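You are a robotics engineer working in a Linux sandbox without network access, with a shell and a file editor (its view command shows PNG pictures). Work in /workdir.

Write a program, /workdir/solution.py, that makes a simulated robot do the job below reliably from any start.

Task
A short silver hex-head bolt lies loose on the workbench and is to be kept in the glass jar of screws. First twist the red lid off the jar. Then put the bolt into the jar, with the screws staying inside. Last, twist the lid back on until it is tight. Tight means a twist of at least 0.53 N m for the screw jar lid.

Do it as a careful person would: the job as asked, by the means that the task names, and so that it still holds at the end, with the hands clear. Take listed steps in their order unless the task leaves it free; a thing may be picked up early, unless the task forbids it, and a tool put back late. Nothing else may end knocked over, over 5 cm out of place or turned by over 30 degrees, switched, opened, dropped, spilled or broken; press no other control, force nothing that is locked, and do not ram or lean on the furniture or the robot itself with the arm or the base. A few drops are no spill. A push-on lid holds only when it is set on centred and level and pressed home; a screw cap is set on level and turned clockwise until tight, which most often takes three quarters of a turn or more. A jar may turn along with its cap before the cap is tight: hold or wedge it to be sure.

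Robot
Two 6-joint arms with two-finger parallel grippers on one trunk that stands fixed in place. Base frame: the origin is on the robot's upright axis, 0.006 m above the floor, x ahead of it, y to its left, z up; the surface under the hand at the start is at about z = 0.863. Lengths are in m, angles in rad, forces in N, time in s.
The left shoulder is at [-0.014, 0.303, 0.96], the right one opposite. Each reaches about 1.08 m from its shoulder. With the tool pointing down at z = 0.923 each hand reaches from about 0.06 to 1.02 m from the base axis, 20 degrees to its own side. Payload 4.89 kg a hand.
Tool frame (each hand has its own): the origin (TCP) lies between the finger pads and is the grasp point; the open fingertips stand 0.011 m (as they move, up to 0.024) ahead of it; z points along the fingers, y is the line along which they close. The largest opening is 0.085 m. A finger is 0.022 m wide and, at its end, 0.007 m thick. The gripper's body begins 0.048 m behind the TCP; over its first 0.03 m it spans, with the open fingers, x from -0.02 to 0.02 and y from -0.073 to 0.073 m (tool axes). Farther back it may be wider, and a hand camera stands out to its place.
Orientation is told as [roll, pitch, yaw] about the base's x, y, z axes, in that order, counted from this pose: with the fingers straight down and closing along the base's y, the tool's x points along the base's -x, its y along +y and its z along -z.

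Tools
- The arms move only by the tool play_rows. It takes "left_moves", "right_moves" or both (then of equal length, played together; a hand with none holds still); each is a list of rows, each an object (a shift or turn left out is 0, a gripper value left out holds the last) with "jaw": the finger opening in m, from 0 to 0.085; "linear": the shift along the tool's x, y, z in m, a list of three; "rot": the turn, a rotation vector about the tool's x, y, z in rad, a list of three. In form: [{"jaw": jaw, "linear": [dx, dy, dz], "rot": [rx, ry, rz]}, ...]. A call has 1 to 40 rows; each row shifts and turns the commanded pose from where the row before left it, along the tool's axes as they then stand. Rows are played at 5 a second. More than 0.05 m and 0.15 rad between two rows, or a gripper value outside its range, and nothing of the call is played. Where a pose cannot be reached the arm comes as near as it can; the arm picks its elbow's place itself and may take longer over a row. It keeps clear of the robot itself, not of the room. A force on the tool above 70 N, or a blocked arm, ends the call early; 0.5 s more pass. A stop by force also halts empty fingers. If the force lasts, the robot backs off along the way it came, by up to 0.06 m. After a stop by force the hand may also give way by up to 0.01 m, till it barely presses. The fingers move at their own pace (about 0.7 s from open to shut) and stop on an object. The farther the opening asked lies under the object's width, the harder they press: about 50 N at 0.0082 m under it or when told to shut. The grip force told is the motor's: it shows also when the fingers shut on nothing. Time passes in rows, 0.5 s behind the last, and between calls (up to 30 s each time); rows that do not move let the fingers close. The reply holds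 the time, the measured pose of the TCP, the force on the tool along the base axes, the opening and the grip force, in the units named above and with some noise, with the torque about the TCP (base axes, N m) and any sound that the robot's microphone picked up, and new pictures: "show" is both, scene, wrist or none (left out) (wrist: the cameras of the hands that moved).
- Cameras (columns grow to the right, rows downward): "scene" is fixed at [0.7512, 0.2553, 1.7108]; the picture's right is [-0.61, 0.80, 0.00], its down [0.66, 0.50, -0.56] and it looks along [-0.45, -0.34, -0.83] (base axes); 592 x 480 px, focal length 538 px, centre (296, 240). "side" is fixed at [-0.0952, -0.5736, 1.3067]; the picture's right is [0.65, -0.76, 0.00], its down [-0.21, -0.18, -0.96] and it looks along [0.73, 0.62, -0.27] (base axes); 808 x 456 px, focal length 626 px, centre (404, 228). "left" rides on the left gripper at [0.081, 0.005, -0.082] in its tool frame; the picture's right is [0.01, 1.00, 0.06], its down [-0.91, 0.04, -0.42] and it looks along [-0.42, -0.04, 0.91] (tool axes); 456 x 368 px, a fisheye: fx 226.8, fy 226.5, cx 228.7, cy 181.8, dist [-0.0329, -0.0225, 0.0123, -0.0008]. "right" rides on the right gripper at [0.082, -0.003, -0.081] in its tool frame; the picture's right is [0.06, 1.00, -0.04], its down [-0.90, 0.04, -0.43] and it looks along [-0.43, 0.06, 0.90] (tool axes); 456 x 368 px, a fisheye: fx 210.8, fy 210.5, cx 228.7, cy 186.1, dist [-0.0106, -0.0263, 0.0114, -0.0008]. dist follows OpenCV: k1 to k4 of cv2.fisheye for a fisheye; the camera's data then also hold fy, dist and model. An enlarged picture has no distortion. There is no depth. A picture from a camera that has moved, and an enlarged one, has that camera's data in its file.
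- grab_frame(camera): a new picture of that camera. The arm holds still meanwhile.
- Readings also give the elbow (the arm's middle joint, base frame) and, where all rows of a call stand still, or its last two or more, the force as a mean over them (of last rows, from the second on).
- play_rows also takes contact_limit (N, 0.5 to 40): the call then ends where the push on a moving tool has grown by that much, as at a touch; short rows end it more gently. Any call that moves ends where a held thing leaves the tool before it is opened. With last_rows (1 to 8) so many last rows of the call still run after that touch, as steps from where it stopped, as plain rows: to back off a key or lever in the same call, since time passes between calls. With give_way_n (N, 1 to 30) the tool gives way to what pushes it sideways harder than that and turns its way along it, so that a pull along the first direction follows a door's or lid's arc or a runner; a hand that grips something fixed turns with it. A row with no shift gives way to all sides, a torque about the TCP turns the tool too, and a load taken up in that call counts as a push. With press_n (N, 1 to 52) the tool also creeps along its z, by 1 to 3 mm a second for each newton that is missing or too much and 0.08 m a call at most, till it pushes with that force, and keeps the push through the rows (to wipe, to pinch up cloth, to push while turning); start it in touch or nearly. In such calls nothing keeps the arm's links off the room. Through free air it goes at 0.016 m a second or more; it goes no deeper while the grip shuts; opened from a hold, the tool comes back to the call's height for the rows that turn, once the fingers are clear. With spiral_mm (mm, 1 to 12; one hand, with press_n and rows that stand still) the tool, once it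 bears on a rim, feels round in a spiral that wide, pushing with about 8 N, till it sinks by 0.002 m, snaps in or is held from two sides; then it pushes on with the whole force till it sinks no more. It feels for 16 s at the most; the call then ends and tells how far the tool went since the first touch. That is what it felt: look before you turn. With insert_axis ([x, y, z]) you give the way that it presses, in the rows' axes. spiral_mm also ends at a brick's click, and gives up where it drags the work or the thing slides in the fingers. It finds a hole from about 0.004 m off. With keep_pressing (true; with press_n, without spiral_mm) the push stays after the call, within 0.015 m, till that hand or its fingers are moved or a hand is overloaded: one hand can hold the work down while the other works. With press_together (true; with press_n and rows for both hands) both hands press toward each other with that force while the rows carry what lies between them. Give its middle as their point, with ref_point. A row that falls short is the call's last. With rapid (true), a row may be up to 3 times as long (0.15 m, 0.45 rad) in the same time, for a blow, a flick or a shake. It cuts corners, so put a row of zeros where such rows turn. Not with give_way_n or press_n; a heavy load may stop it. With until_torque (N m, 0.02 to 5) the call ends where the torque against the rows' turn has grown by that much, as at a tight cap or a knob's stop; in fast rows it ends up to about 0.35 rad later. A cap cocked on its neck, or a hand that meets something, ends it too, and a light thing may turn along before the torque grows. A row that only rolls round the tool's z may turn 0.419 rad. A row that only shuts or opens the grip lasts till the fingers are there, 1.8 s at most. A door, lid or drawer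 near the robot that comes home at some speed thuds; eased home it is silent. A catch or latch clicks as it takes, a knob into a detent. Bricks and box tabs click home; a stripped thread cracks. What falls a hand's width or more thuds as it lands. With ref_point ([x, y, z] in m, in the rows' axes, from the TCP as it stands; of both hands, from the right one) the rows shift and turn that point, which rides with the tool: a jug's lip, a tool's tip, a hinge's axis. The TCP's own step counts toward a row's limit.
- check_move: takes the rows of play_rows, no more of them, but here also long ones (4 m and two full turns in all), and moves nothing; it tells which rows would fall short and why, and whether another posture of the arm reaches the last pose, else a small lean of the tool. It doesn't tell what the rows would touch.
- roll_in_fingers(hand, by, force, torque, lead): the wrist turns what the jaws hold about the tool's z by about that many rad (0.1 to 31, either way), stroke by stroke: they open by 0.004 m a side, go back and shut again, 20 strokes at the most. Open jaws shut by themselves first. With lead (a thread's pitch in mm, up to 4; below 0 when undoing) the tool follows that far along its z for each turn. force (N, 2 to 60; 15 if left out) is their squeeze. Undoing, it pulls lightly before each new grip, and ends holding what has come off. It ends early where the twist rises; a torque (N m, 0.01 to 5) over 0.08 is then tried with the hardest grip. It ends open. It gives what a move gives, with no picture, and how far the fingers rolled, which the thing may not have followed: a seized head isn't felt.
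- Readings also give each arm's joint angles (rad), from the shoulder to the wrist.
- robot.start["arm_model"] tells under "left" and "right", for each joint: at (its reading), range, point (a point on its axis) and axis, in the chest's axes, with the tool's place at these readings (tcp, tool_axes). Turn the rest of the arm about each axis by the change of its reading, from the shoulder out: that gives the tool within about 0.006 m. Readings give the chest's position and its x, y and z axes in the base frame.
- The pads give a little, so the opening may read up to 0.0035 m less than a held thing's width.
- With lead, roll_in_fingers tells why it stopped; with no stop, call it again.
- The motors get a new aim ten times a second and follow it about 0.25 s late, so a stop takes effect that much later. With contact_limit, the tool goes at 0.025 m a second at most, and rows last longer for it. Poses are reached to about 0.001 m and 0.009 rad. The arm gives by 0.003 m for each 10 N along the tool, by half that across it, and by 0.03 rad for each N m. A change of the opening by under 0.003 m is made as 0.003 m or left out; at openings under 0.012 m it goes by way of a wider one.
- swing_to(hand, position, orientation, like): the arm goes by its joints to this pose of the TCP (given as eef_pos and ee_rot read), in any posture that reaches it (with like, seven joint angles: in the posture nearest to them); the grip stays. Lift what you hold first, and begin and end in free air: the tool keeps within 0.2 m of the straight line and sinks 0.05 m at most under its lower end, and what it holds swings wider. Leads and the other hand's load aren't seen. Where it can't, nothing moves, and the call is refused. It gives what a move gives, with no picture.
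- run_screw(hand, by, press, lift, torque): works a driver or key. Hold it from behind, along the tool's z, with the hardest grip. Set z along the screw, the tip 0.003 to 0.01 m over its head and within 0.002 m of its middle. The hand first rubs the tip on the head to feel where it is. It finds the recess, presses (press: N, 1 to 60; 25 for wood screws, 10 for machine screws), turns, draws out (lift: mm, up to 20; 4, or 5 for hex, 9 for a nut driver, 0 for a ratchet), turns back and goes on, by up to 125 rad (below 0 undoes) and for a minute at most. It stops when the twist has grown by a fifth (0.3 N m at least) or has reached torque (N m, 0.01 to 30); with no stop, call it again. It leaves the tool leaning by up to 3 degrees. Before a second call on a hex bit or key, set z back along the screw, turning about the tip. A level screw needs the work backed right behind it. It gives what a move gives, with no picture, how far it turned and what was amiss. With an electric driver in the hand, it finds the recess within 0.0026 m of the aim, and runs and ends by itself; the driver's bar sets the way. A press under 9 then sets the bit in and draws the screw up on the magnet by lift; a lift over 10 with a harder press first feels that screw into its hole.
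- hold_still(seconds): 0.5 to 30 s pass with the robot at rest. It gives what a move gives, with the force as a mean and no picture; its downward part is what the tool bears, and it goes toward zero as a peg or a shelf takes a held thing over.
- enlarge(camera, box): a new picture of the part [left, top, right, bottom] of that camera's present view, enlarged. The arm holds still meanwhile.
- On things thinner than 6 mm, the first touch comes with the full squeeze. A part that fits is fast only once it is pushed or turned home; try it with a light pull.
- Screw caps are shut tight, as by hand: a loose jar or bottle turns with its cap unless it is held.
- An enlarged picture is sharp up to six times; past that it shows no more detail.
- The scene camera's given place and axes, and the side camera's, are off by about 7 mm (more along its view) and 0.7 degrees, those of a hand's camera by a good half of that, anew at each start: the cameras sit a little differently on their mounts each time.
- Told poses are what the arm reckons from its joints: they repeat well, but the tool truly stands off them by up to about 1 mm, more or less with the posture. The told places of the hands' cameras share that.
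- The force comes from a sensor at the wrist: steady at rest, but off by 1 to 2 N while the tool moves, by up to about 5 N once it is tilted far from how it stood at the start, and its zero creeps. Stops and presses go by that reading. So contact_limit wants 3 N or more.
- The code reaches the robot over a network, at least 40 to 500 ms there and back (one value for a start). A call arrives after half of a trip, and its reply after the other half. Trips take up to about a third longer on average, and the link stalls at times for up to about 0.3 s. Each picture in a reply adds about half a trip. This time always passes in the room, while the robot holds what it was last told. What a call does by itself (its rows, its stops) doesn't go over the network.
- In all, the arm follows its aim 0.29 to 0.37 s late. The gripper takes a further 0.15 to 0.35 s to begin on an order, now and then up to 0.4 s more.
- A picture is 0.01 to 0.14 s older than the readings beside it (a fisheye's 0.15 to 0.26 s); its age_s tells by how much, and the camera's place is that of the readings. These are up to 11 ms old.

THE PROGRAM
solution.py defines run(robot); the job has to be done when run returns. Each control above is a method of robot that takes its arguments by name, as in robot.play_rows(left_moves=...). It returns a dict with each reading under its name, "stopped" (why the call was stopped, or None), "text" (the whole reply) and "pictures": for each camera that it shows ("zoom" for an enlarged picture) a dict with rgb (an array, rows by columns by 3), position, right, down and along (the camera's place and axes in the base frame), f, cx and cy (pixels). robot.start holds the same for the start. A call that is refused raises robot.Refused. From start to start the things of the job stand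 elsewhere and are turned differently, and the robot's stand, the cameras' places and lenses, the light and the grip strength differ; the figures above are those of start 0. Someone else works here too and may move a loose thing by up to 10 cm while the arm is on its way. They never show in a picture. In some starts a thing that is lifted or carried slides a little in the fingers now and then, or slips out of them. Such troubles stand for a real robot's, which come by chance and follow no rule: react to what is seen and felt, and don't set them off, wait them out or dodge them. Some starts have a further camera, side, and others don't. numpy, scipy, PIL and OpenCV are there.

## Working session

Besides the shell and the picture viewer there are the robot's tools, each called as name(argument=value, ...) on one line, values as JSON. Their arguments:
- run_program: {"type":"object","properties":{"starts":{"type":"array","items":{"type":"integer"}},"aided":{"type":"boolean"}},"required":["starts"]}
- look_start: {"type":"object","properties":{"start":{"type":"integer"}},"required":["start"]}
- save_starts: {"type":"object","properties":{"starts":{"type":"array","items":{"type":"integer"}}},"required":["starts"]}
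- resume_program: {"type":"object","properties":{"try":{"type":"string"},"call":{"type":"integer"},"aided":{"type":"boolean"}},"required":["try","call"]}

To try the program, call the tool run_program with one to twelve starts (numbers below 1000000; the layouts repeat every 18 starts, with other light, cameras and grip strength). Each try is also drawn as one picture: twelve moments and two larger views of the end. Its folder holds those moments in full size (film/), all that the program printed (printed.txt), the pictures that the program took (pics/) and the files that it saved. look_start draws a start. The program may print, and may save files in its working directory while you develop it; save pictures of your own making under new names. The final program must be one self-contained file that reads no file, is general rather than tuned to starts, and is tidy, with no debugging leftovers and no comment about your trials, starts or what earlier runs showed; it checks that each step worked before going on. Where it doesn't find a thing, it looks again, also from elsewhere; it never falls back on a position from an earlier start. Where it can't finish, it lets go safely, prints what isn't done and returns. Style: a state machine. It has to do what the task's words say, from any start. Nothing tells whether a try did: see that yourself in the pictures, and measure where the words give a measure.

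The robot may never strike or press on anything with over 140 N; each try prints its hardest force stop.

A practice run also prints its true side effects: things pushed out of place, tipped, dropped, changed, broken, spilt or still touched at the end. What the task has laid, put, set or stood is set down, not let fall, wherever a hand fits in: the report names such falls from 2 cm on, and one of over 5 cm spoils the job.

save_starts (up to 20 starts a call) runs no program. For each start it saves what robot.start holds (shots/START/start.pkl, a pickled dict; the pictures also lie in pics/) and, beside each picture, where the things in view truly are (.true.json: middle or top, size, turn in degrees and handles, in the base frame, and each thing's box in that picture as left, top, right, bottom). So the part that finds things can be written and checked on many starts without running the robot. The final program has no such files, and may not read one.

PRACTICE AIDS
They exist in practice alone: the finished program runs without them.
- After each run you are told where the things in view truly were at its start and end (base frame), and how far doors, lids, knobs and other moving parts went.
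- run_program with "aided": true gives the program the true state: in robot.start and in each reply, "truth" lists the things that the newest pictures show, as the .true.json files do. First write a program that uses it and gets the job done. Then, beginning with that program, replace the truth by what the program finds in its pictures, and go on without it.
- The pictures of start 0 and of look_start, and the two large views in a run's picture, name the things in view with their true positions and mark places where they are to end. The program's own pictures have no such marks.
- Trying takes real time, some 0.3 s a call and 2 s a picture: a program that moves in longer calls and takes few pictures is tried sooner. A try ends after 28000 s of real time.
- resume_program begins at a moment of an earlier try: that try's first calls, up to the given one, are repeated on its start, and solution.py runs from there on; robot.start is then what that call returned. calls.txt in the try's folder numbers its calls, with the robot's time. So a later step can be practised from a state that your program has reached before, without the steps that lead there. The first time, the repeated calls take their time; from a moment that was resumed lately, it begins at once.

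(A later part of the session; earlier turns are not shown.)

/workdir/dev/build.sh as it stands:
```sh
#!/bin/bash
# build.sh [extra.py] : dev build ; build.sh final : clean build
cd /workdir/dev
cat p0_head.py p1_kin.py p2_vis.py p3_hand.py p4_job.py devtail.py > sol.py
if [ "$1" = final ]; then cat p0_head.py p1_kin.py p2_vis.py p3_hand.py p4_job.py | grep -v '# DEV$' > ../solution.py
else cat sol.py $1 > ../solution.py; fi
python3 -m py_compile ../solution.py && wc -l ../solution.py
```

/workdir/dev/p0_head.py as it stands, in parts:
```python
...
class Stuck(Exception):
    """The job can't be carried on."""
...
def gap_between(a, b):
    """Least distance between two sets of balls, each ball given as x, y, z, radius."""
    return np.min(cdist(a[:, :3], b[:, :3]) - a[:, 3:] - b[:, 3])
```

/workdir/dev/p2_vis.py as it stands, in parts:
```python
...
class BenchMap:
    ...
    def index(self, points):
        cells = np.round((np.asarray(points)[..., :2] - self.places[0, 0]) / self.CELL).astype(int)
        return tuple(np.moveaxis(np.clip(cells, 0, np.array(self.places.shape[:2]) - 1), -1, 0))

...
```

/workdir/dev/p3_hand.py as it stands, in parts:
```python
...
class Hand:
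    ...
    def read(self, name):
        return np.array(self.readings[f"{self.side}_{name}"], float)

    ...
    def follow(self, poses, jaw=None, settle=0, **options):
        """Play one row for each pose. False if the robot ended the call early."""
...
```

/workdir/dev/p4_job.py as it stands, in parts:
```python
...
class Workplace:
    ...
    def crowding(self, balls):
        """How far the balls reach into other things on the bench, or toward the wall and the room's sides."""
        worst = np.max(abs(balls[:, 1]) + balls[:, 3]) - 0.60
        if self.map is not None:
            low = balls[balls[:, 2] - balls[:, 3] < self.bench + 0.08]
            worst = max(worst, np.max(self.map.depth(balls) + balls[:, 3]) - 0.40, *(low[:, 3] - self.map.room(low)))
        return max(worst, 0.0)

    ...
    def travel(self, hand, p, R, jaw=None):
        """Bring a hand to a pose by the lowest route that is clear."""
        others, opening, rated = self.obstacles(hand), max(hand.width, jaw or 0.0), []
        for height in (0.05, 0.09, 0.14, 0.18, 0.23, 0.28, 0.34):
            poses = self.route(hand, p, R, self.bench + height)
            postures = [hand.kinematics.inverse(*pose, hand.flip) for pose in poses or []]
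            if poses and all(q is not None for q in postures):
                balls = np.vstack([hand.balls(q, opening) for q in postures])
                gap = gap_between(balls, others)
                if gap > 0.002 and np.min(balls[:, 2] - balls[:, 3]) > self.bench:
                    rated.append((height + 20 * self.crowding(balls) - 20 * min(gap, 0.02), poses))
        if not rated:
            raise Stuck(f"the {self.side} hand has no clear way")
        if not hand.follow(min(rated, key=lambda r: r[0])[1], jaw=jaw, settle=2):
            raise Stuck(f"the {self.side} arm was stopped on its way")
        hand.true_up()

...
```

```bash
cd /workdir && ls runs runs/009_start0 && cut -c1-260 runs/009_start0/log.txt
```

```text
runs:
002_start0
003_start0
004_start0
005_start0
006_start0
009_start0

runs/009_start0:
calls.txt
film
film.png
log.txt
pics
printed.txt
solution.py
views.pkl
STATE survey  #0 t=0  jar[0.507, -0.188, 0.912]y-164t0 bolt[0.499, 0.186, 0.871]y39t0  lid[0.507, -0.188, 0.957]y-164t0
boltfit 0.8424 0.7300
survey [ 0.505  -0.1866  0.868 ] [0.4941 0.1925 0.873  0.6298] left 0.4040 [1. 0.]
  .5 4.7 l n9 [0.3596, 0.3003, 1.1969] q6 -0.047 w0.0853 g0.0 f[0.2, 0.1, 0.0] tz0.0   jar[0.507, -0.188, 0.912]y-164t0 bolt[0.499, 0.186, 0.871]y39t0  lid[0.507, -0.188, 0.957]y-164t0
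  .6 6.0 l n3 [0.3601, 0.2995, 1.1982] q6 -0.045 w0.0853 g0.0 f[0.1, -0.2, -0.3] tz0.0   jar[0.507, -0.188, 0.912]y-164t0 bolt[0.499, 0.186, 0.871]y39t0  lid[0.507, -0.188, 0.957]y-164t0
STATE measure_jar  #6 t=6.0  jar[0.507, -0.188, 0.912]y-164t0 bolt[0.499, 0.186, 0.871]y39t0  lid[0.507, -0.188, 0.957]y-164t0
  .7 9.8 r n15 [0.4942, -0.2667, 1.0897] q6 1.792 w0.0853 g0.0 f[0.6, 0.7, -0.7] tz0.0   jar[0.507, -0.188, 0.912]y-164t0 bolt[0.499, 0.186, 0.871]y39t0  lid[0.507, -0.188, 0.957]y-164t0
measured fit_circle [ 0.5085 -0.1902  0.97  ]
  .10 14.3 r n16 [0.5871, -0.1734, 1.0893] q6 0.031 w0.0853 g0.0 f[-0.3, 0.1, -0.2] tz0.01   jar[0.507, -0.188, 0.912]y-164t0 bolt[0.499, 0.186, 0.871]y39t0  lid[0.507, -0.188, 0.957]y-164t0
measured fit_circle [ 0.5074 -0.1862  0.97  ]
  .13 18.9 r n16 [0.4643, -0.1181, 1.0895] q6 -1.721 w0.0853 g0.1 f[-0.2, 0.1, -1.4] tz0.01   jar[0.507, -0.188, 0.912]y-164t0 bolt[0.499, 0.186, 0.871]y39t0  lid[0.507, -0.188, 0.957]y-164t0
measured fit_circle [ 0.5037 -0.1884  0.97  ]
calibrated [ 0.5064 -0.1885  0.0014 -0.0023] [-0.0001 -0.0001 -0.      0.0001  0.0001 -0.0001]
  .16 21.1 r n5 [0.5066, -0.1893, 1.0285] q6 -1.887 w0.0161 g0.1 f[0.8, 0.5, -0.4] tz0.0   jar[0.507, -0.188, 0.912]y-164t0 bolt[0.499, 0.186, 0.871]y39t0  lid[0.507, -0.188, 0.957]y-164t0
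  .17 27.6 r n40 [0.5069, -0.1891, 0.989] q6 -1.888 w0.0161 g0.0 f[-0.3, 0.1, 0.8] tz0.01 stopped in row 29 (right hand): the force on the tool changed by as much as was asked; the commanded pose now   jar[0.507, -0.188, 0.912]y-164t0 bolt[0.499, 0.186, 0.871]
  .18 29.8 r n7 [0.5065, -0.1893, 1.0893] q6 -1.887 w0.0853 g0.1 f[-0.1, 0.3, -0.6] tz-0.02   jar[0.507, -0.188, 0.912]y-164t0 bolt[0.499, 0.186, 0.871]y39t0  lid[0.507, -0.188, 0.957]y-164t0
bench 0.8630
STATE hold_jar  #18 t=29.8  jar[0.507, -0.188, 0.912]y-164t0 bolt[0.499, 0.186, 0.871]y39t0  lid[0.507, -0.188, 0.957]y-164t0
  .19 34.8 r n0 [0.4348, -0.1883, 1.1117] q6 0.03 w0.0853 g0.1 f[2.0, -0.9, -1.0] tz0.11   jar[0.507, -0.188, 0.912]y-164t0 bolt[0.499, 0.186, 0.871]y39t0  lid[0.507, -0.188, 0.957]y-164t0
  .20 35.7 r n1 [0.4348, -0.1884, 1.1117] q6 0.03 w0.0853 g0.0 f[2.1, -0.9, -1.1] tz0.11   jar[0.507, -0.188, 0.912]y-164t0 bolt[0.499, 0.186, 0.871]y39t0  lid[0.507, -0.188, 0.957]y-164t0
bearing 0.0000 [ 0.522 -0.311  0.     2.25   0.312 -2.089  0.03 ]
  .23 37.7 r n4 [0.4344, -0.189, 1.0218] q6 0.03 w0.0853 g0.2 f[2.6, -1.3, -0.7] tz0.17   jar[0.507, -0.188, 0.912]y-164t0 bolt[0.499, 0.186, 0.871]y39t0  lid[0.507, -0.188, 0.957]y-164t0
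  .24 43.6 r n26 [0.4346, -0.1887, 0.9224] q6 0.03 w0.0853 g0.0 f[2.0, -0.7, -0.2] tz0.07   jar[0.507, -0.188, 0.912]y-164t0 bolt[0.499, 0.186, 0.871]y39t0  lid[0.507, -0.188, 0.957]y-164t0
side [ 0.5089 -0.1873  0.965 ] [ 0.0001 -0.0012  0.0024]
  .26 48.2 r n18 [0.5051, -0.1885, 0.9232] q6 0.023 w0.0853 g0.0 f[1.8, -0.6, -1.5] tz0.06   jar[0.507, -0.188, 0.912]y-164t0 bolt[0.499, 0.186, 0.871]y39t0  lid[0.507, -0.188, 0.957]y-164t0
  .27 50.1 r n3 [0.5051, -0.1884, 0.9234] q6 0.021 w0.0691 g49.3 f[2.2, -0.7, -1.1] tz0.09   jar[0.507, -0.189, 0.912]y-165t0 bolt[0.499, 0.186, 0.871]y39t0  lid[0.507, -0.189, 0.957]y-165t0
STATE unscrew  #27 t=50.1  jar[0.507, -0.189, 0.912]y-165t0 bolt[0.499, 0.186, 0.871]y39t0  lid[0.507, -0.189, 0.957]y-165t0
  .28 55.1 l n21 [0.4343, -0.2259, 1.0861] q6 -1.749 w0.0853 g0.1 f[0.8, 0.5, 0.2] tz-0.02   jar[0.507, -0.189, 0.912]y-165t0 bolt[0.499, 0.186, 0.871]y39t0  lid[0.507, -0.189, 0.957]y-165t0
  .29 56.5 l n3 [0.4337, -0.2255, 1.0852] q6 -1.759 w0.0853 g0.0 f[1.0, 0.2, 0.1] tz-0.01   jar[0.507, -0.189, 0.912]y-165t0 bolt[0.499, 0.186, 0.871]y39t0  lid[0.507, -0.189, 0.957]y-165t0
measured fit_circle [ 0.5037 -0.1889  0.965 ]
  .32 61.2 l n17 [0.5718, -0.2336, 1.0849] q6 0.216 w0.0853 g0.1 f[0.2, 0.2, 0.5] tz0.0   jar[0.507, -0.189, 0.912]y-165t0 bolt[0.499, 0.186, 0.871]y39t0  lid[0.507, -0.189, 0.957]y-165t0
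measured fit_circle [ 0.5072 -0.1914  0.965 ]
  .35 65.5 l n15 [0.5398, -0.1161, 1.085] q6 1.868 w0.0853 g0.1 f[0.9, -0.2, 0.1] tz-0.01   jar[0.507, -0.189, 0.912]y-165t0 bolt[0.499, 0.186, 0.871]y39t0  lid[0.507, -0.189, 0.957]y-165t0
  .36 66.8 l n3 [0.5398, -0.1163, 1.0849] q6 1.88 w0.0853 g0.0 f[0.6, 0.0, 0.0] tz0.0   jar[0.507, -0.189, 0.912]y-165t0 bolt[0.499, 0.186, 0.871]y39t0  lid[0.507, -0.189, 0.957]y-165t0
measured fit_circle [ 0.5082 -0.1878  0.965 ]
calibrated [ 0.5062 -0.1891  0.002   0.0014] [ 0. -0. -0. -0.  0.  0.]
  .39 75.7 l n37 [0.5065, -0.1889, 1.0044] q6 -2.906 w0.0763 g0.0 f[0.7, 0.1, 0.1] tz0.0   jar[0.507, -0.189, 0.912]y-165t0 bolt[0.499, 0.186, 0.871]y39t0  lid[0.507, -0.189, 0.957]y-165t0
  .40 78.1 l n8 [0.5067, -0.189, 0.9729] q6 -2.904 w0.0763 g0.0 f[0.5, -0.6, 0.0] tz-0.01   jar[0.507, -0.189, 0.912]y-165t0 bolt[0.499, 0.186, 0.871]y39t0  lid[0.507, -0.189, 0.957]y-165t0
  .41 80.0 l n3 [0.5067, -0.1889, 0.9733] q6 -2.904 w0.0608 g46.0 f[0.6, -0.3, 0.6] tz0.01   jar[0.507, -0.189, 0.912]y-165t0 bolt[0.499, 0.186, 0.871]y39t0  lid[0.507, -0.189, 0.957]y-165t0
  .42 82.7 l n10 [0.5065, -0.1889, 0.9735] q6 -2.604 w0.0608 g45.5 f[1.0, 0.3, 1.0] tz-0.08   jar[0.507, -0.189, 0.912]y-164t0 bolt[0.499, 0.186, 0.871]y39t0  lid[0.507, -0.189, 0.957]y-147t0
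  .43 91.5 l n40 [0.5061, -0.1892, 0.9765] q6 2.908 w0.0608 g45.7 f[0.4, -0.3, -0.3] tz-0.01   jar[0.507, -0.189, 0.912]y-165t0 bolt[0.499, 0.186, 0.871]y39t0  lid[0.506, -0.189, 0.961]y169t0
  .44 93.4 l n6 [0.5058, -0.1891, 0.9991] q6 2.906 w0.0608 g46.2 f[0.4, 0.1, -0.4] tz-0.01   jar[0.507, -0.189, 0.912]y-165t0 bolt[0.499, 0.186, 0.871]y39t0  lid[0.506, -0.189, 0.983]y168t0
STATE park_lid  #44 t=93.4  jar[0.507, -0.189, 0.912]y-165t0 bolt[0.499, 0.186, 0.871]y39t0  lid[0.506, -0.189, 0.983]y168t0
  .45 101.7 l n37 [0.4875, -0.0641, 0.907] q6 -0.927 w0.0608 g45.9 f[0.2, 0.0, 0.0] tz0.0   jar[0.507, -0.189, 0.912]y-165t0 bolt[0.499, 0.186, 0.871]y39t0  lid[0.488, -0.064, 0.891]y-44t0
  .46 105.8 l n21 [0.4875, -0.0644, 0.8868] q6 -0.927 w0.0608 g46.5 f[0.2, 0.0, -0.1] tz0.0 stopped in row 17 (left hand): the force on the tool changed by as much as was asked; the commanded pose now l  jar[0.507, -0.189, 0.912]y-165t0 bolt[0.499, 0.186, 0.87
  .47 107.5 l n3 [0.4874, -0.0644, 0.8868] q6 -0.927 w0.0763 g0.1 f[0.0, 0.0, -0.3] tz0.0   jar[0.507, -0.189, 0.912]y-165t0 bolt[0.499, 0.186, 0.871]y39t0  lid[0.487, -0.064, 0.871]y-44t0
  .48 108.9 l n3 [0.4871, -0.0642, 0.9263] q6 -0.925 w0.0763 g0.1 f[0.3, -0.1, -0.2] tz-0.01   jar[0.507, -0.189, 0.912]y-165t0 bolt[0.499, 0.186, 0.871]y39t0  lid[0.487, -0.064, 0.871]y-44t0
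STATE look_into_jar  #48 t=108.9  jar[0.507, -0.189, 0.912]y-165t0 bolt[0.499, 0.186, 0.871]y39t0  lid[0.487, -0.064, 0.871]y-44t0
  .49 113.9 l n21 [0.5617, -0.1295, 1.0675] q6 1.527 w0.0763 g0.0 f[-0.2, 0.1, -0.1] tz-0.02   jar[0.507, -0.189, 0.912]y-165t0 bolt[0.499, 0.186, 0.871]y39t0  lid[0.487, -0.064, 0.871]y-44t0
measured fit_circle [ 0.5063 -0.1889  0.948 ]
STATE locate_bolt  #51 t=113.9  jar[0.507, -0.189, 0.912]y-165t0 bolt[0.499, 0.186, 0.871]y39t0  lid[0.487, -0.064, 0.871]y-44t0
  .52 117.6 l n12 [0.558, 0.2412, 0.9895] q6 0.794 w0.0763 g0.2 f[0.4, -0.4, -0.3] tz-0.01   jar[0.507, -0.189, 0.912]y-165t0 bolt[0.499, 0.186, 0.871]y39t0  lid[0.487, -0.064, 0.871]y-44t0
  .53 119.0 l n3 [0.5589, 0.2415, 0.9874] q6 0.785 w0.0763 g0.0 f[0.4, -0.2, -0.1] tz0.0   jar[0.507, -0.189, 0.912]y-165t0 bolt[0.499, 0.186, 0.871]y39t0  lid[0.487, -0.064, 0.871]y-44t0
boltfit 0.8128 0.6822
measured fit_bolt [0.4985 0.1854 0.868  0.6703]
STATE relay_bolt  #55 t=119.0  jar[0.507, -0.189, 0.912]y-165t0 bolt[0.499, 0.186, 0.871]y39t0  lid[0.487, -0.064, 0.871]y-44t0
  .56 121.7 l n6 [0.5013, 0.1885, 0.9114] q6 0.88 w0.0264 g0.0 f[0.1, 0.1, 0.2] tz-0.02   jar[0.507, -0.189, 0.912]y-164t0 bolt[0.499, 0.186, 0.871]y39t0  lid[0.487, -0.064, 0.871]y-44t0
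  .57 126.2 l n23 [0.5016, 0.1881, 0.8871] q6 0.88 w0.0264 g0.0 f[0.7, 0.1, 0.7] tz0.01 stopped in row 19 (left hand): the force on the tool changed by as much as was asked; the commanded pose now l  jar[0.507, -0.189, 0.912]y-164t0 bolt[0.499, 0.186, 0.871]y3
pinch [0. 0. 0.]
  .58 127.2 l n1 [0.5016, 0.1879, 0.8884] q6 0.88 w0.0264 g0.0 f[0.6, -0.3, 0.4] tz0.0   jar[0.507, -0.189, 0.912]y-165t0 bolt[0.499, 0.186, 0.871]y39t0  lid[0.487, -0.064, 0.871]y-44t0
  .59 129.1 l n3 [0.5017, 0.1879, 0.8884] q6 0.88 w0.0099 g49.8 f[0.5, -0.4, 0.2] tz0.0   jar[0.507, -0.189, 0.912]y-165t0 bolt[0.499, 0.186, 0.871]y38t0  lid[0.487, -0.064, 0.871]y-44t0
  .60 130.4 l n3 [0.5013, 0.1882, 0.9183] q6 0.88 w0.0099 g50.3 f[-0.1, -0.2, -0.9] tz-0.02   jar[0.507, -0.189, 0.912]y-165t0 bolt[0.498, 0.186, 0.901]y38t0  lid[0.487, -0.064, 0.871]y-44t0
!CRASH Traceback (most recent call last):
  File "solution.py", line 1273, in run
    globals().get('dev_job', Job)(spy).run()
    ~~~~~~~~~~~~~~~~~~~~~~~~~~~~~~~~~~~~~~^^
  File "solution.py", line 898, in run
    state = state()
  File "solution.py", line 1091, in relay_bolt
    self.set_down((p, R), BOLT_OPEN)
    ~~~~~~~~~~~~~^^^^^^^^^^^^^^^^^^^
  File "solution.py", line 1027, in set_down
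    self.travel(hand, p + UP * 0.02, R)
    ~~~~~~~~~~~^^^^^^^^^^^^^^^^^^^^^^^^
  File "solution.py", line 682, in travel
    raise Stuck(f"the {self.side} hand has no clear way")
                       ^^^^^^^^^
AttributeError: 'Job' object has no attribute 'side'. Did you mean: 'slides'?

STATE end  #60 t=130.4  jar[0.507, -0.189, 0.912]y-165t0 bolt[0.498, 0.186, 0.901]y38t0  lid[0.487, -0.064, 0.871]y-44t0
cpu 3.4245
```

View /workdir/runs/009_start0/film.png

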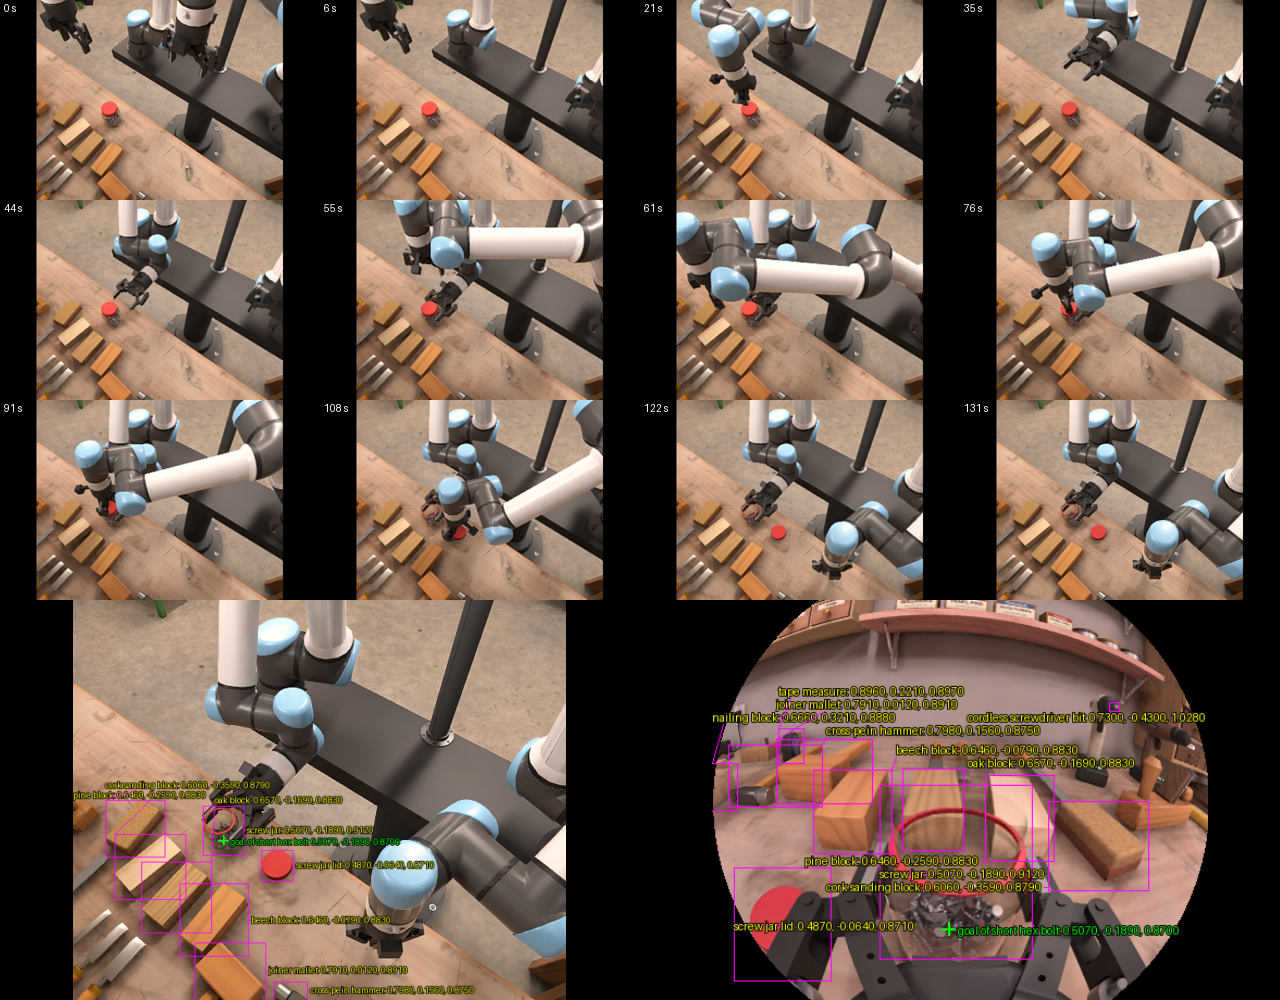

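```bash
cd /workdir/dev && python3 - <<'E'
s=open('p4_job.py').read()
old=s[s.index("            if poses and all(q is not None for q in postures):"):s.index("        if not hand.follow(min(rated")]
new='''            if poses and all(q is not None for q in postures):
                balls = np.array([hand.balls(q, opening) for q in postures])
                lowest = np.min(balls[..., 2] - balls[..., 3], axis=1)
                balls = balls.reshape(-1, 4)
                gap = gap_between(balls, others)
                if gap > 0.002 and lowest.min() >= min(self.bench, lowest[0], lowest[-1]):
                    rated.append((height + 20 * self.crowding(balls) - 20 * min(gap, 0.02), poses))
        if not rated:
            raise Stuck(f"the {hand.side} hand has no clear way")
'''
s=s.replace(old,new)
open('p4_job.py','w').write(s)
E
./build.sh
cat > /workdir/lg <<'E'
#!/bin/bash
# lg RUN [v] : short log
d=$(ls -d /workdir/runs/$(printf %03d $((10#$1)))_*)
if [ "$2" = v ]; then sed -E 's/ +jar\[/ J[/; s/stopped in row ([0-9]+) \([a-z]+ hand\): the force on the tool changed[^J]*/TOUCH\1 /' $d/log.txt | cut -c1-250; else grep -v '^  \.' $d/log.txt | cut -c1-200; fi
E
chmod +x /workdir/lg
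```

```text
1279 ../solution.py
```

run_program(starts=[0], aided=true)

```text
start 0: the program ran to its end; ended at 259 s after 112 calls; force stops 0; side effects: none; picture: runs/010_start0/film.png
truly, at the start (base frame, m): screw jar middle [0.507, -0.188, 0.912], turned -164.0 degrees; short hex bolt middle [0.499, 0.186, 0.871], turned 39.0 degrees; screw jar lid middle [0.507, -0.188, 0.957], turned -164.0 degrees; cordless screwdriver bit middle [0.73, -0.43, 1.028], turned to -0.0 degrees (shut 0.0, open 360.0); pine block middle [0.646, -0.259, 0.883], turned -6.0 degrees; cork sanding block middle [0.606, -0.359, 0.879], turned 10.0 degrees; oak block middle [0.657, -0.169, 0.883], turned 2.0 degrees; beech block middle [0.646, -0.079, 0.883], turned 4.0 degrees
truly, at the end (base frame, m): screw jar middle [0.506, -0.19, 0.912], turned -165.0 degrees; short hex bolt middle [0.508, -0.182, 0.898], turned 75.0 degrees; screw jar lid middle [0.506, -0.19, 0.957], turned 105.0 degrees; pine block middle [0.646, -0.259, 0.883], turned -6.0 degrees; oak block middle [0.657, -0.169, 0.883], turned 2.0 degrees; beech block middle [0.646, -0.079, 0.883], turned 4.0 degrees; cork sanding block middle [0.606, -0.359, 0.879], turned 10.0 degrees; cordless screwdriver bit middle [0.73, -0.43, 1.028], turned to -0.0 degrees (shut 0.0, open 360.0); steel nail middle [0.666, 0.286, 0.926], slid to 0.0 (shut 0.0, open 0.021); copper nail middle [0.666, 0.356, 0.926], slid to 0.0 (shut 0.0, open 0.021); joiner mallet middle [0.791, 0.012, 0.891], turned 175.0 degrees; nailing block middle [0.666, 0.321, 0.888], turned 90.0 degrees
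truly, parts that move: cordless screwdriver bit turns from 0 (shut) to 360 (open) degrees: -0 at the start, -0 to -0 on the way, -0 at the end; cordless screwdriver trigger slides from 0 (shut) to 8 (open) mm: -0 at the start, -0 to -0 on the way, -0 at the end; joiner bench bit drawer slides from 0 (shut) to 336 (open) mm: 0 at the start, 0 to 0 on the way, 0 at the end; steel nail slides from 0 (shut) to 21 (open) mm: 0 at the start, 0 to 0 on the way, 0 at the end; copper nail slides from 0 (shut) to 21 (open) mm: 0 at the start, 0 to 0 on the way, 0 at the end; joiner bench fixings drawer slides from 0 (shut) to 336 (open) mm: 0 at the start, 0 to 0 on the way, 0 at the end; joiner bench marking drawer slides from 0 (shut) to 336 (open) mm: 0 at the start, 0 to 0 on the way, 0 at the end
Done: the bolt is in the jar and the lid is tight.
```

```bash
cd /workdir && ./lg 10 v | sed -n '/STATE relay/,$p' | cut -c1-230
```

```text
STATE relay_bolt  #52 t=114.7 J[0.507, -0.189, 0.912]y-165t0 bolt[0.499, 0.186, 0.871]y39t0  lid[0.488, -0.065, 0.871]y-44t0
  .53 117.3 l n6 [0.5016, 0.1882, 0.9119] q6 0.883 w0.0264 g0.0 f[0.1, 0.0, -0.3] tz0.0 J[0.507, -0.189, 0.912]y-165t0 bolt[0.499, 0.186, 0.871]y39t0  lid[0.488, -0.065, 0.871]y-44t0
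  .54 121.9 l n23 [0.5017, 0.1881, 0.8872] q6 0.883 w0.0264 g0.0 f[-0.1, -0.4, 1.0] tz0.01 TOUCH20 J[0.507, -0.189, 0.912]y-165t0 bolt[0.499, 0.186, 0.871]y39t0  lid[0.488, -0.065, 0.871]y-44t0
pinch [0. 0. 0.]
  .55 122.8 l n1 [0.5018, 0.1881, 0.8882] q6 0.883 w0.0264 g0.0 f[0.3, -0.2, 0.2] tz0.0 J[0.507, -0.189, 0.912]y-165t0 bolt[0.499, 0.186, 0.871]y39t0  lid[0.488, -0.065, 0.871]y-44t0
  .56 124.8 l n3 [0.5018, 0.1881, 0.8883] q6 0.883 w0.0099 g50.1 f[0.0, -0.2, 0.2] tz0.0 J[0.507, -0.189, 0.912]y-165t0 bolt[0.499, 0.186, 0.871]y38t0  lid[0.488, -0.065, 0.871]y-44t0
  .57 126.1 l n3 [0.5015, 0.1879, 0.9187] q6 0.883 w0.0099 g49.5 f[0.4, 0.1, -0.6] tz-0.01 J[0.507, -0.189, 0.912]y-165t0 bolt[0.499, 0.186, 0.902]y38t0  lid[0.488, -0.065, 0.871]y-44t0
  .58 128.6 l n8 [0.5052, 0.1961, 0.907] q6 1.562 w0.0099 g50.2 f[-0.2, -0.1, -0.2] tz0.01 J[0.507, -0.189, 0.912]y-165t0 bolt[0.504, 0.193, 0.89]y78t0  lid[0.488, -0.065, 0.871]y-44t0
  .59 132.4 l n21 [0.5052, 0.1963, 0.8882] q6 1.562 w0.0099 g49.8 f[0.0, 0.2, 0.5] tz0.0 TOUCH16 J[0.507, -0.189, 0.912]y-165t0 bolt[0.504, 0.193, 0.871]y78t0  lid[0.488, -0.065, 0.871]y-44t0
  .60 134.2 l n3 [0.5051, 0.1962, 0.8882] q6 1.562 w0.0257 g0.0 f[0.2, 0.1, 0.1] tz0.0 J[0.507, -0.189, 0.912]y-165t0 bolt[0.504, 0.192, 0.871]y78t0  lid[0.488, -0.065, 0.871]y-44t0
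  .61 135.6 l n3 [0.505, 0.1961, 0.9284] q6 1.562 w0.0257 g0.1 f[0.2, 0.3, -0.2] tz-0.01 J[0.507, -0.189, 0.912]y-165t0 bolt[0.504, 0.192, 0.871]y78t0  lid[0.488, -0.065, 0.871]y-44t0
STATE locate_bolt  #61 t=135.6 J[0.507, -0.189, 0.912]y-165t0 bolt[0.504, 0.192, 0.871]y78t0  lid[0.488, -0.065, 0.871]y-44t0
  .62 137.4 l n5 [0.5096, 0.2777, 0.9887] q6 1.588 w0.0257 g0.0 f[-0.2, -0.2, -0.3] tz-0.02 J[0.507, -0.189, 0.912]y-165t0 bolt[0.504, 0.192, 0.871]y78t0  lid[0.488, -0.065, 0.871]y-44t0
boltfit 0.7921 0.6627
measured fit_bolt [0.5047 0.1917 0.8682 1.352 ]
STATE take_bolt  #64 t=137.4 J[0.507, -0.189, 0.912]y-165t0 bolt[0.504, 0.192, 0.871]y78t0  lid[0.488, -0.065, 0.871]y-44t0
  .65 140.8 l n10 [0.5103, 0.2149, 0.9124] q6 0.958 w0.0257 g0.0 f[1.8, 0.7, -0.1] tz-0.16 J[0.507, -0.189, 0.912]y-165t0 bolt[0.504, 0.192, 0.871]y78t0  lid[0.488, -0.065, 0.871]y-44t0
  .66 142.1 l n3 [0.5096, 0.214, 0.9125] q6 0.96 w0.0257 g0.0 f[2.0, 0.0, -0.4] tz-0.18 J[0.507, -0.189, 0.912]y-165t0 bolt[0.504, 0.192, 0.871]y78t0  lid[0.488, -0.065, 0.871]y-44t0
  .67 146.8 l n23 [0.5098, 0.2142, 0.8876] q6 0.951 w0.0257 g0.1 f[1.8, 0.1, 0.5] tz-0.17 TOUCH20 J[0.507, -0.189, 0.912]y-165t0 bolt[0.504, 0.192, 0.871]y78t0  lid[0.488, -0.065, 0.871]y-44t0
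pinch [0.     0.     0.0003]
  .68 147.8 l n1 [0.5098, 0.2141, 0.8886] q6 0.951 w0.0257 g0.2 f[1.8, 0.0, -0.3] tz-0.19 J[0.507, -0.189, 0.912]y-165t0 bolt[0.504, 0.192, 0.871]y78t0  lid[0.488, -0.065, 0.871]y-44t0
  .69 149.7 l n3 [0.5098, 0.2141, 0.8886] q6 0.951 w0.0099 g49.5 f[1.8, -0.3, -0.3] tz-0.19 J[0.507, -0.189, 0.912]y-165t0 bolt[0.505, 0.192, 0.871]y77t0  lid[0.488, -0.065, 0.871]y-44t0
  .70 151.0 l n3 [0.5091, 0.2146, 0.9187] q6 0.951 w0.0099 g49.9 f[1.5, 0.0, -1.5] tz-0.15 J[0.507, -0.189, 0.912]y-165t0 bolt[0.504, 0.193, 0.901]y77t0  lid[0.488, -0.065, 0.871]y-44t0
STATE insert_bolt  #70 t=151.0 J[0.507, -0.189, 0.912]y-165t0 bolt[0.504, 0.193, 0.901]y77t0  lid[0.488, -0.065, 0.871]y-44t0
  .71 152.4 l n3 [0.5089, 0.2151, 0.9492] q6 0.949 w0.0099 g50.2 f[1.6, 0.3, -0.9] tz-0.15 J[0.507, -0.189, 0.912]y-165t0 bolt[0.504, 0.193, 0.932]y77t0  lid[0.488, -0.065, 0.871]y-44t0
  .72 157.8 l n23 [0.5061, -0.1886, 1.0437] q6 2.061 w0.0099 g50.1 f[0.7, -0.3, -0.4] tz0.0 J[0.507, -0.189, 0.912]y-165t0 bolt[0.506, -0.191, 1.015]y74t49  lid[0.488, -0.065, 0.871]y-44t0
  .73 158.7 l n1 [0.5081, -0.1823, 1.0332] q6 2.053 w0.0099 g49.8 f[0.5, -0.2, 0.5] tz0.0 J[0.507, -0.189, 0.912]y-165t0 bolt[0.508, -0.184, 1.005]y74t49  lid[0.488, -0.065, 0.871]y-44t0
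  .74 161.7 l n11 [0.5082, -0.1826, 0.9903] q6 2.053 w0.0099 g50.0 f[0.3, 0.2, -0.2] tz-0.01 J[0.507, -0.189, 0.912]y-165t0 bolt[0.508, -0.185, 0.962]y74t49  lid[0.488, -0.065, 0.871]y-44t0
  .75 163.2 l n4 [0.5068, -0.1867, 0.9768] q6 2.058 w0.0099 g50.3 f[0.0, 0.3, -0.6] tz0.0 J[0.507, -0.189, 0.912]y-165t0 bolt[0.506, -0.189, 0.948]y74t49  lid[0.488, -0.065, 0.871]y-44t0
  .76 167.3 l n17 [0.5065, -0.1867, 0.9514] q6 2.059 w0.0099 g49.9 f[0.1, 0.1, -0.1] tz0.0 J[0.507, -0.189, 0.912]y-165t0 bolt[0.506, -0.189, 0.923]y74t49  lid[0.488, -0.065, 0.871]y-44t0
release 0.0880
  .77 169.0 l n3 [0.5066, -0.187, 0.9505] q6 2.059 w0.0149 g0.0 f[-0.1, 0.3, 0.2] tz0.0 J[0.506, -0.189, 0.912]y-165t0 bolt[0.508, -0.181, 0.899]y75t29  lid[0.488, -0.065, 0.871]y-44t0
  .78 172.1 l n12 [0.5067, -0.1862, 0.9961] q6 2.058 w0.0149 g0.1 f[0.8, 0.0, -0.1] tz-0.02 J[0.507, -0.189, 0.912]y-165t0 bolt[0.508, -0.181, 0.899]y75t29  lid[0.488, -0.065, 0.871]y-44t0
  .79 173.2 l n2 [0.5069, -0.1862, 1.0329] q6 2.058 w0.0149 g0.1 f[0.0, 0.4, -0.7] tz-0.02 J[0.506, -0.189, 0.912]y-165t0 bolt[0.508, -0.181, 0.899]y75t29  lid[0.488, -0.065, 0.871]y-44t0
STATE look_into_jar  #79 t=173.2 J[0.506, -0.189, 0.912]y-165t0 bolt[0.508, -0.181, 0.899]y75t29  lid[0.488, -0.065, 0.871]y-44t0
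  .80 175.2 l n6 [0.5618, -0.1286, 1.0681] q6 1.524 w0.0149 g0.0 f[-0.1, 0.3, 0.3] tz0.0 J[0.507, -0.189, 0.912]y-165t0 bolt[0.508, -0.181, 0.899]y75t29  lid[0.488, -0.065, 0.871]y-44t0
measured fit_circle [ 0.506  -0.1893  0.9482]
added 1.0765 0.6690
STATE take_lid  #82 t=175.2 J[0.506, -0.189, 0.912]y-165t0 bolt[0.508, -0.181, 0.899]y75t29  lid[0.488, -0.065, 0.871]y-44t0
  .83 177.8 l n6 [0.5324, 0.0052, 0.9984] q6 1.548 w0.0149 g0.0 f[0.5, -0.2, 0.0] tz-0.01 J[0.506, -0.189, 0.912]y-165t0 bolt[0.508, -0.181, 0.899]y75t29  lid[0.488, -0.065, 0.871]y-44t0
measured fit_circle [ 0.4881 -0.0652  0.8782]
  .86 180.5 l n6 [0.488, -0.0653, 0.9126] q6 1.684 w0.0763 g0.1 f[0.5, 0.2, -0.3] tz0.0 J[0.506, -0.189, 0.912]y-165t0 bolt[0.508, -0.182, 0.899]y75t29  lid[0.488, -0.065, 0.871]y-44t0
  .87 182.6 l n7 [0.4883, -0.0653, 0.8872] q6 1.684 w0.0763 g0.1 f[0.1, 0.1, 0.3] tz0.01 J[0.507, -0.189, 0.912]y-165t0 bolt[0.508, -0.182, 0.899]y75t29  lid[0.488, -0.065, 0.871]y-44t0
  .88 184.6 l n3 [0.4883, -0.0653, 0.887] q6 1.684 w0.0605 g43.6 f[0.1, -0.1, 0.7] tz0.0 J[0.506, -0.189, 0.912]y-165t0 bolt[0.508, -0.182, 0.899]y75t29  lid[0.488, -0.065, 0.871]y-44t0
  .91 186.2 l n2 [0.4877, -0.065, 0.9077] q6 1.684 w0.0605 g43.0 f[0.2, -0.1, -0.7] tz-0.02 J[0.507, -0.189, 0.912]y-165t0 bolt[0.508, -0.182, 0.899]y75t29  lid[0.488, -0.065, 0.891]y-44t0
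STATE seat_lid  #91 t=186.2 J[0.507, -0.189, 0.912]y-165t0 bolt[0.508, -0.182, 0.899]y75t29  lid[0.488, -0.065, 0.891]y-44t0
  .92 189.8 l n14 [0.506, -0.1891, 1.0097] q6 2.857 w0.0605 g42.7 f[0.5, 0.2, -0.5] tz-0.01 J[0.506, -0.189, 0.912]y-165t0 bolt[0.508, -0.181, 0.899]y75t29  lid[0.506, -0.189, 0.993]y16t0
  .95 192.0 l n5 [0.5059, -0.1891, 0.9925] q6 2.857 w0.0605 g43.0 f[0.8, -0.3, 0.3] tz0.0 J[0.507, -0.189, 0.912]y-165t0 bolt[0.508, -0.181, 0.899]y75t29  lid[0.506, -0.189, 0.976]y16t0
  .96 195.3 l n15 [0.5063, -0.1893, 0.9768] q6 2.857 w0.0605 g43.0 f[1.1, -0.1, 0.4] tz-0.01 TOUCH13 J[0.506, -0.189, 0.912]y-165t0 bolt[0.508, -0.182, 0.898]y76t29  lid[0.506, -0.189, 0.96]y16t0
seat True [0.     0.     0.0026]
STATE tighten  #96 t=195.3 J[0.506, -0.189, 0.912]y-165t0 bolt[0.508, -0.182, 0.898]y76t29  lid[0.506, -0.189, 0.96]y16t0
  .97 196.2 l n1 [0.5064, -0.1893, 0.9768] q6 2.857 w0.0605 g43.2 f[1.3, 0.5, 2.2] tz-0.01 J[0.506, -0.189, 0.912]y-165t0 bolt[0.508, -0.182, 0.898]y76t29  lid[0.506, -0.189, 0.96]y16t0
  .98 205.0 l n40 [0.5061, -0.1891, 0.976] q6 1.859 w0.0605 g43.5 f[1.4, -0.4, 2.6] tz0.01 J[0.506, -0.189, 0.912]y-165t0 bolt[0.508, -0.182, 0.898]y76t29  lid[0.506, -0.189, 0.96]y-41t0
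  .99 213.7 l n40 [0.5062, -0.1893, 0.9753] q6 0.864 w0.0605 g42.9 f[0.6, 0.2, 0.3] tz0.01 J[0.506, -0.189, 0.912]y-165t0 bolt[0.508, -0.182, 0.898]y76t29  lid[0.506, -0.189, 0.959]y-98t0
  .100 222.5 l n40 [0.5063, -0.189, 0.9749] q6 -0.138 w0.0605 g42.7 f[0.4, 0.1, -2.7] tz0.02 J[0.507, -0.189, 0.912]y-165t0 bolt[0.508, -0.182, 0.898]y75t29  lid[0.507, -0.189, 0.958]y-155t0
  .101 231.2 l n40 [0.5064, -0.1891, 0.9744] q6 -1.136 w0.0605 g43.1 f[0.3, 0.0, -2.8] tz0.0 J[0.507, -0.189, 0.912]y-165t0 bolt[0.508, -0.182, 0.898]y75t29  lid[0.507, -0.189, 0.958]y148t0
  .102 239.8 l n40 [0.5065, -0.1897, 0.9739] q6 -1.876 w0.0605 g43.8 f[0.4, -0.3, -1.9] tz0.02 stopped in row 32 (left hand): the torque grew by the amount asked; the commanded pose is now the measured one J[0.507, -0.19, 0.912]y-
  .103 241.1 l n3 [0.5064, -0.1896, 0.9739] q6 -1.883 w0.0605 g43.0 f[0.4, -0.4, -0.1] tz0.33 J[0.507, -0.19, 0.912]y-166t0 bolt[0.508, -0.182, 0.898]y74t28  lid[0.507, -0.19, 0.957]y105t0
twist 0.3400 4.9373
  .104 242.5 l n3 [0.5064, -0.1898, 0.9739] q6 -1.894 w0.0605 g42.6 f[0.2, -0.5, 0.3] tz0.52 J[0.507, -0.19, 0.912]y-166t0 bolt[0.508, -0.182, 0.898]y74t28  lid[0.507, -0.19, 0.957]y104t0
twist 0.5300 4.9483
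  .105 243.8 l n3 [0.5065, -0.1899, 0.9739] q6 -1.902 w0.0605 g43.0 f[0.4, -0.6, 0.0] tz0.8 J[0.507, -0.19, 0.912]y-167t0 bolt[0.508, -0.183, 0.898]y73t28  lid[0.507, -0.19, 0.957]y104t0
twist 0.8100 4.9563
height 0.1017
  .106 245.5 l n3 [0.5065, -0.1899, 0.9739] q6 -1.911 w0.076 g0.1 f[0.5, 0.2, 0.2] tz0.0 J[0.506, -0.19, 0.912]y-165t0 bolt[0.508, -0.182, 0.898]y75t28  lid[0.507, -0.189, 0.957]y105t0
  .107 247.1 l n4 [0.5072, -0.1892, 1.0244] q6 -1.913 w0.076 g0.0 f[0.5, -0.1, -0.4] tz-0.01 J[0.507, -0.189, 0.912]y-165t0 bolt[0.508, -0.182, 0.898]y75t28  lid[0.507, -0.189, 0.957]y105t0
STATE finish  #107 t=247.1 J[0.507, -0.189, 0.912]y-165t0 bolt[0.508, -0.182, 0.898]y75t28  lid[0.507, -0.189, 0.957]y105t0
  .108 252.3 l n22 [0.3608, 0.2999, 1.195] q6 -0.049 w0.076 g0.1 f[0.7, -0.1, -0.4] tz-0.02 J[0.506, -0.19, 0.912]y-165t0 bolt[0.508, -0.182, 0.898]y75t28  lid[0.507, -0.19, 0.957]y105t0
  .109 253.6 l n3 [0.3594, 0.2998, 1.1928] q6 -0.044 w0.076 g0.0 f[0.7, -0.2, -0.1] tz0.0 J[0.507, -0.19, 0.912]y-165t0 bolt[0.508, -0.182, 0.898]y75t28  lid[0.507, -0.189, 0.957]y105t0
  .110 255.3 r n3 [0.505, -0.1893, 0.923] q6 0.021 w0.0853 g0.1 f[2.2, -1.5, -0.9] tz0.19 J[0.506, -0.19, 0.912]y-165t0 bolt[0.508, -0.182, 0.898]y75t28  lid[0.506, -0.19, 0.957]y105t0
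  .111 257.2 r n6 [0.4344, -0.1892, 0.9235] q6 0.03 w0.0853 g0.0 f[2.3, -0.6, -1.0] tz0.06 J[0.506, -0.19, 0.912]y-165t0 bolt[0.508, -0.182, 0.898]y75t28  lid[0.506, -0.19, 0.957]y105t0
  .112 259.4 r n7 [0.4332, -0.1889, 1.1134] q6 0.03 w0.0853 g0.1 f[1.7, -0.2, -1.2] tz-0.02 J[0.506, -0.19, 0.912]y-165t0 bolt[0.508, -0.182, 0.898]y75t28  lid[0.506, -0.19, 0.957]y105t0
STATE end  #112 t=259.4 J[0.506, -0.19, 0.912]y-165t0 bolt[0.508, -0.182, 0.898]y75t28  lid[0.506, -0.19, 0.957]y105t0
cpu 4.6245
```

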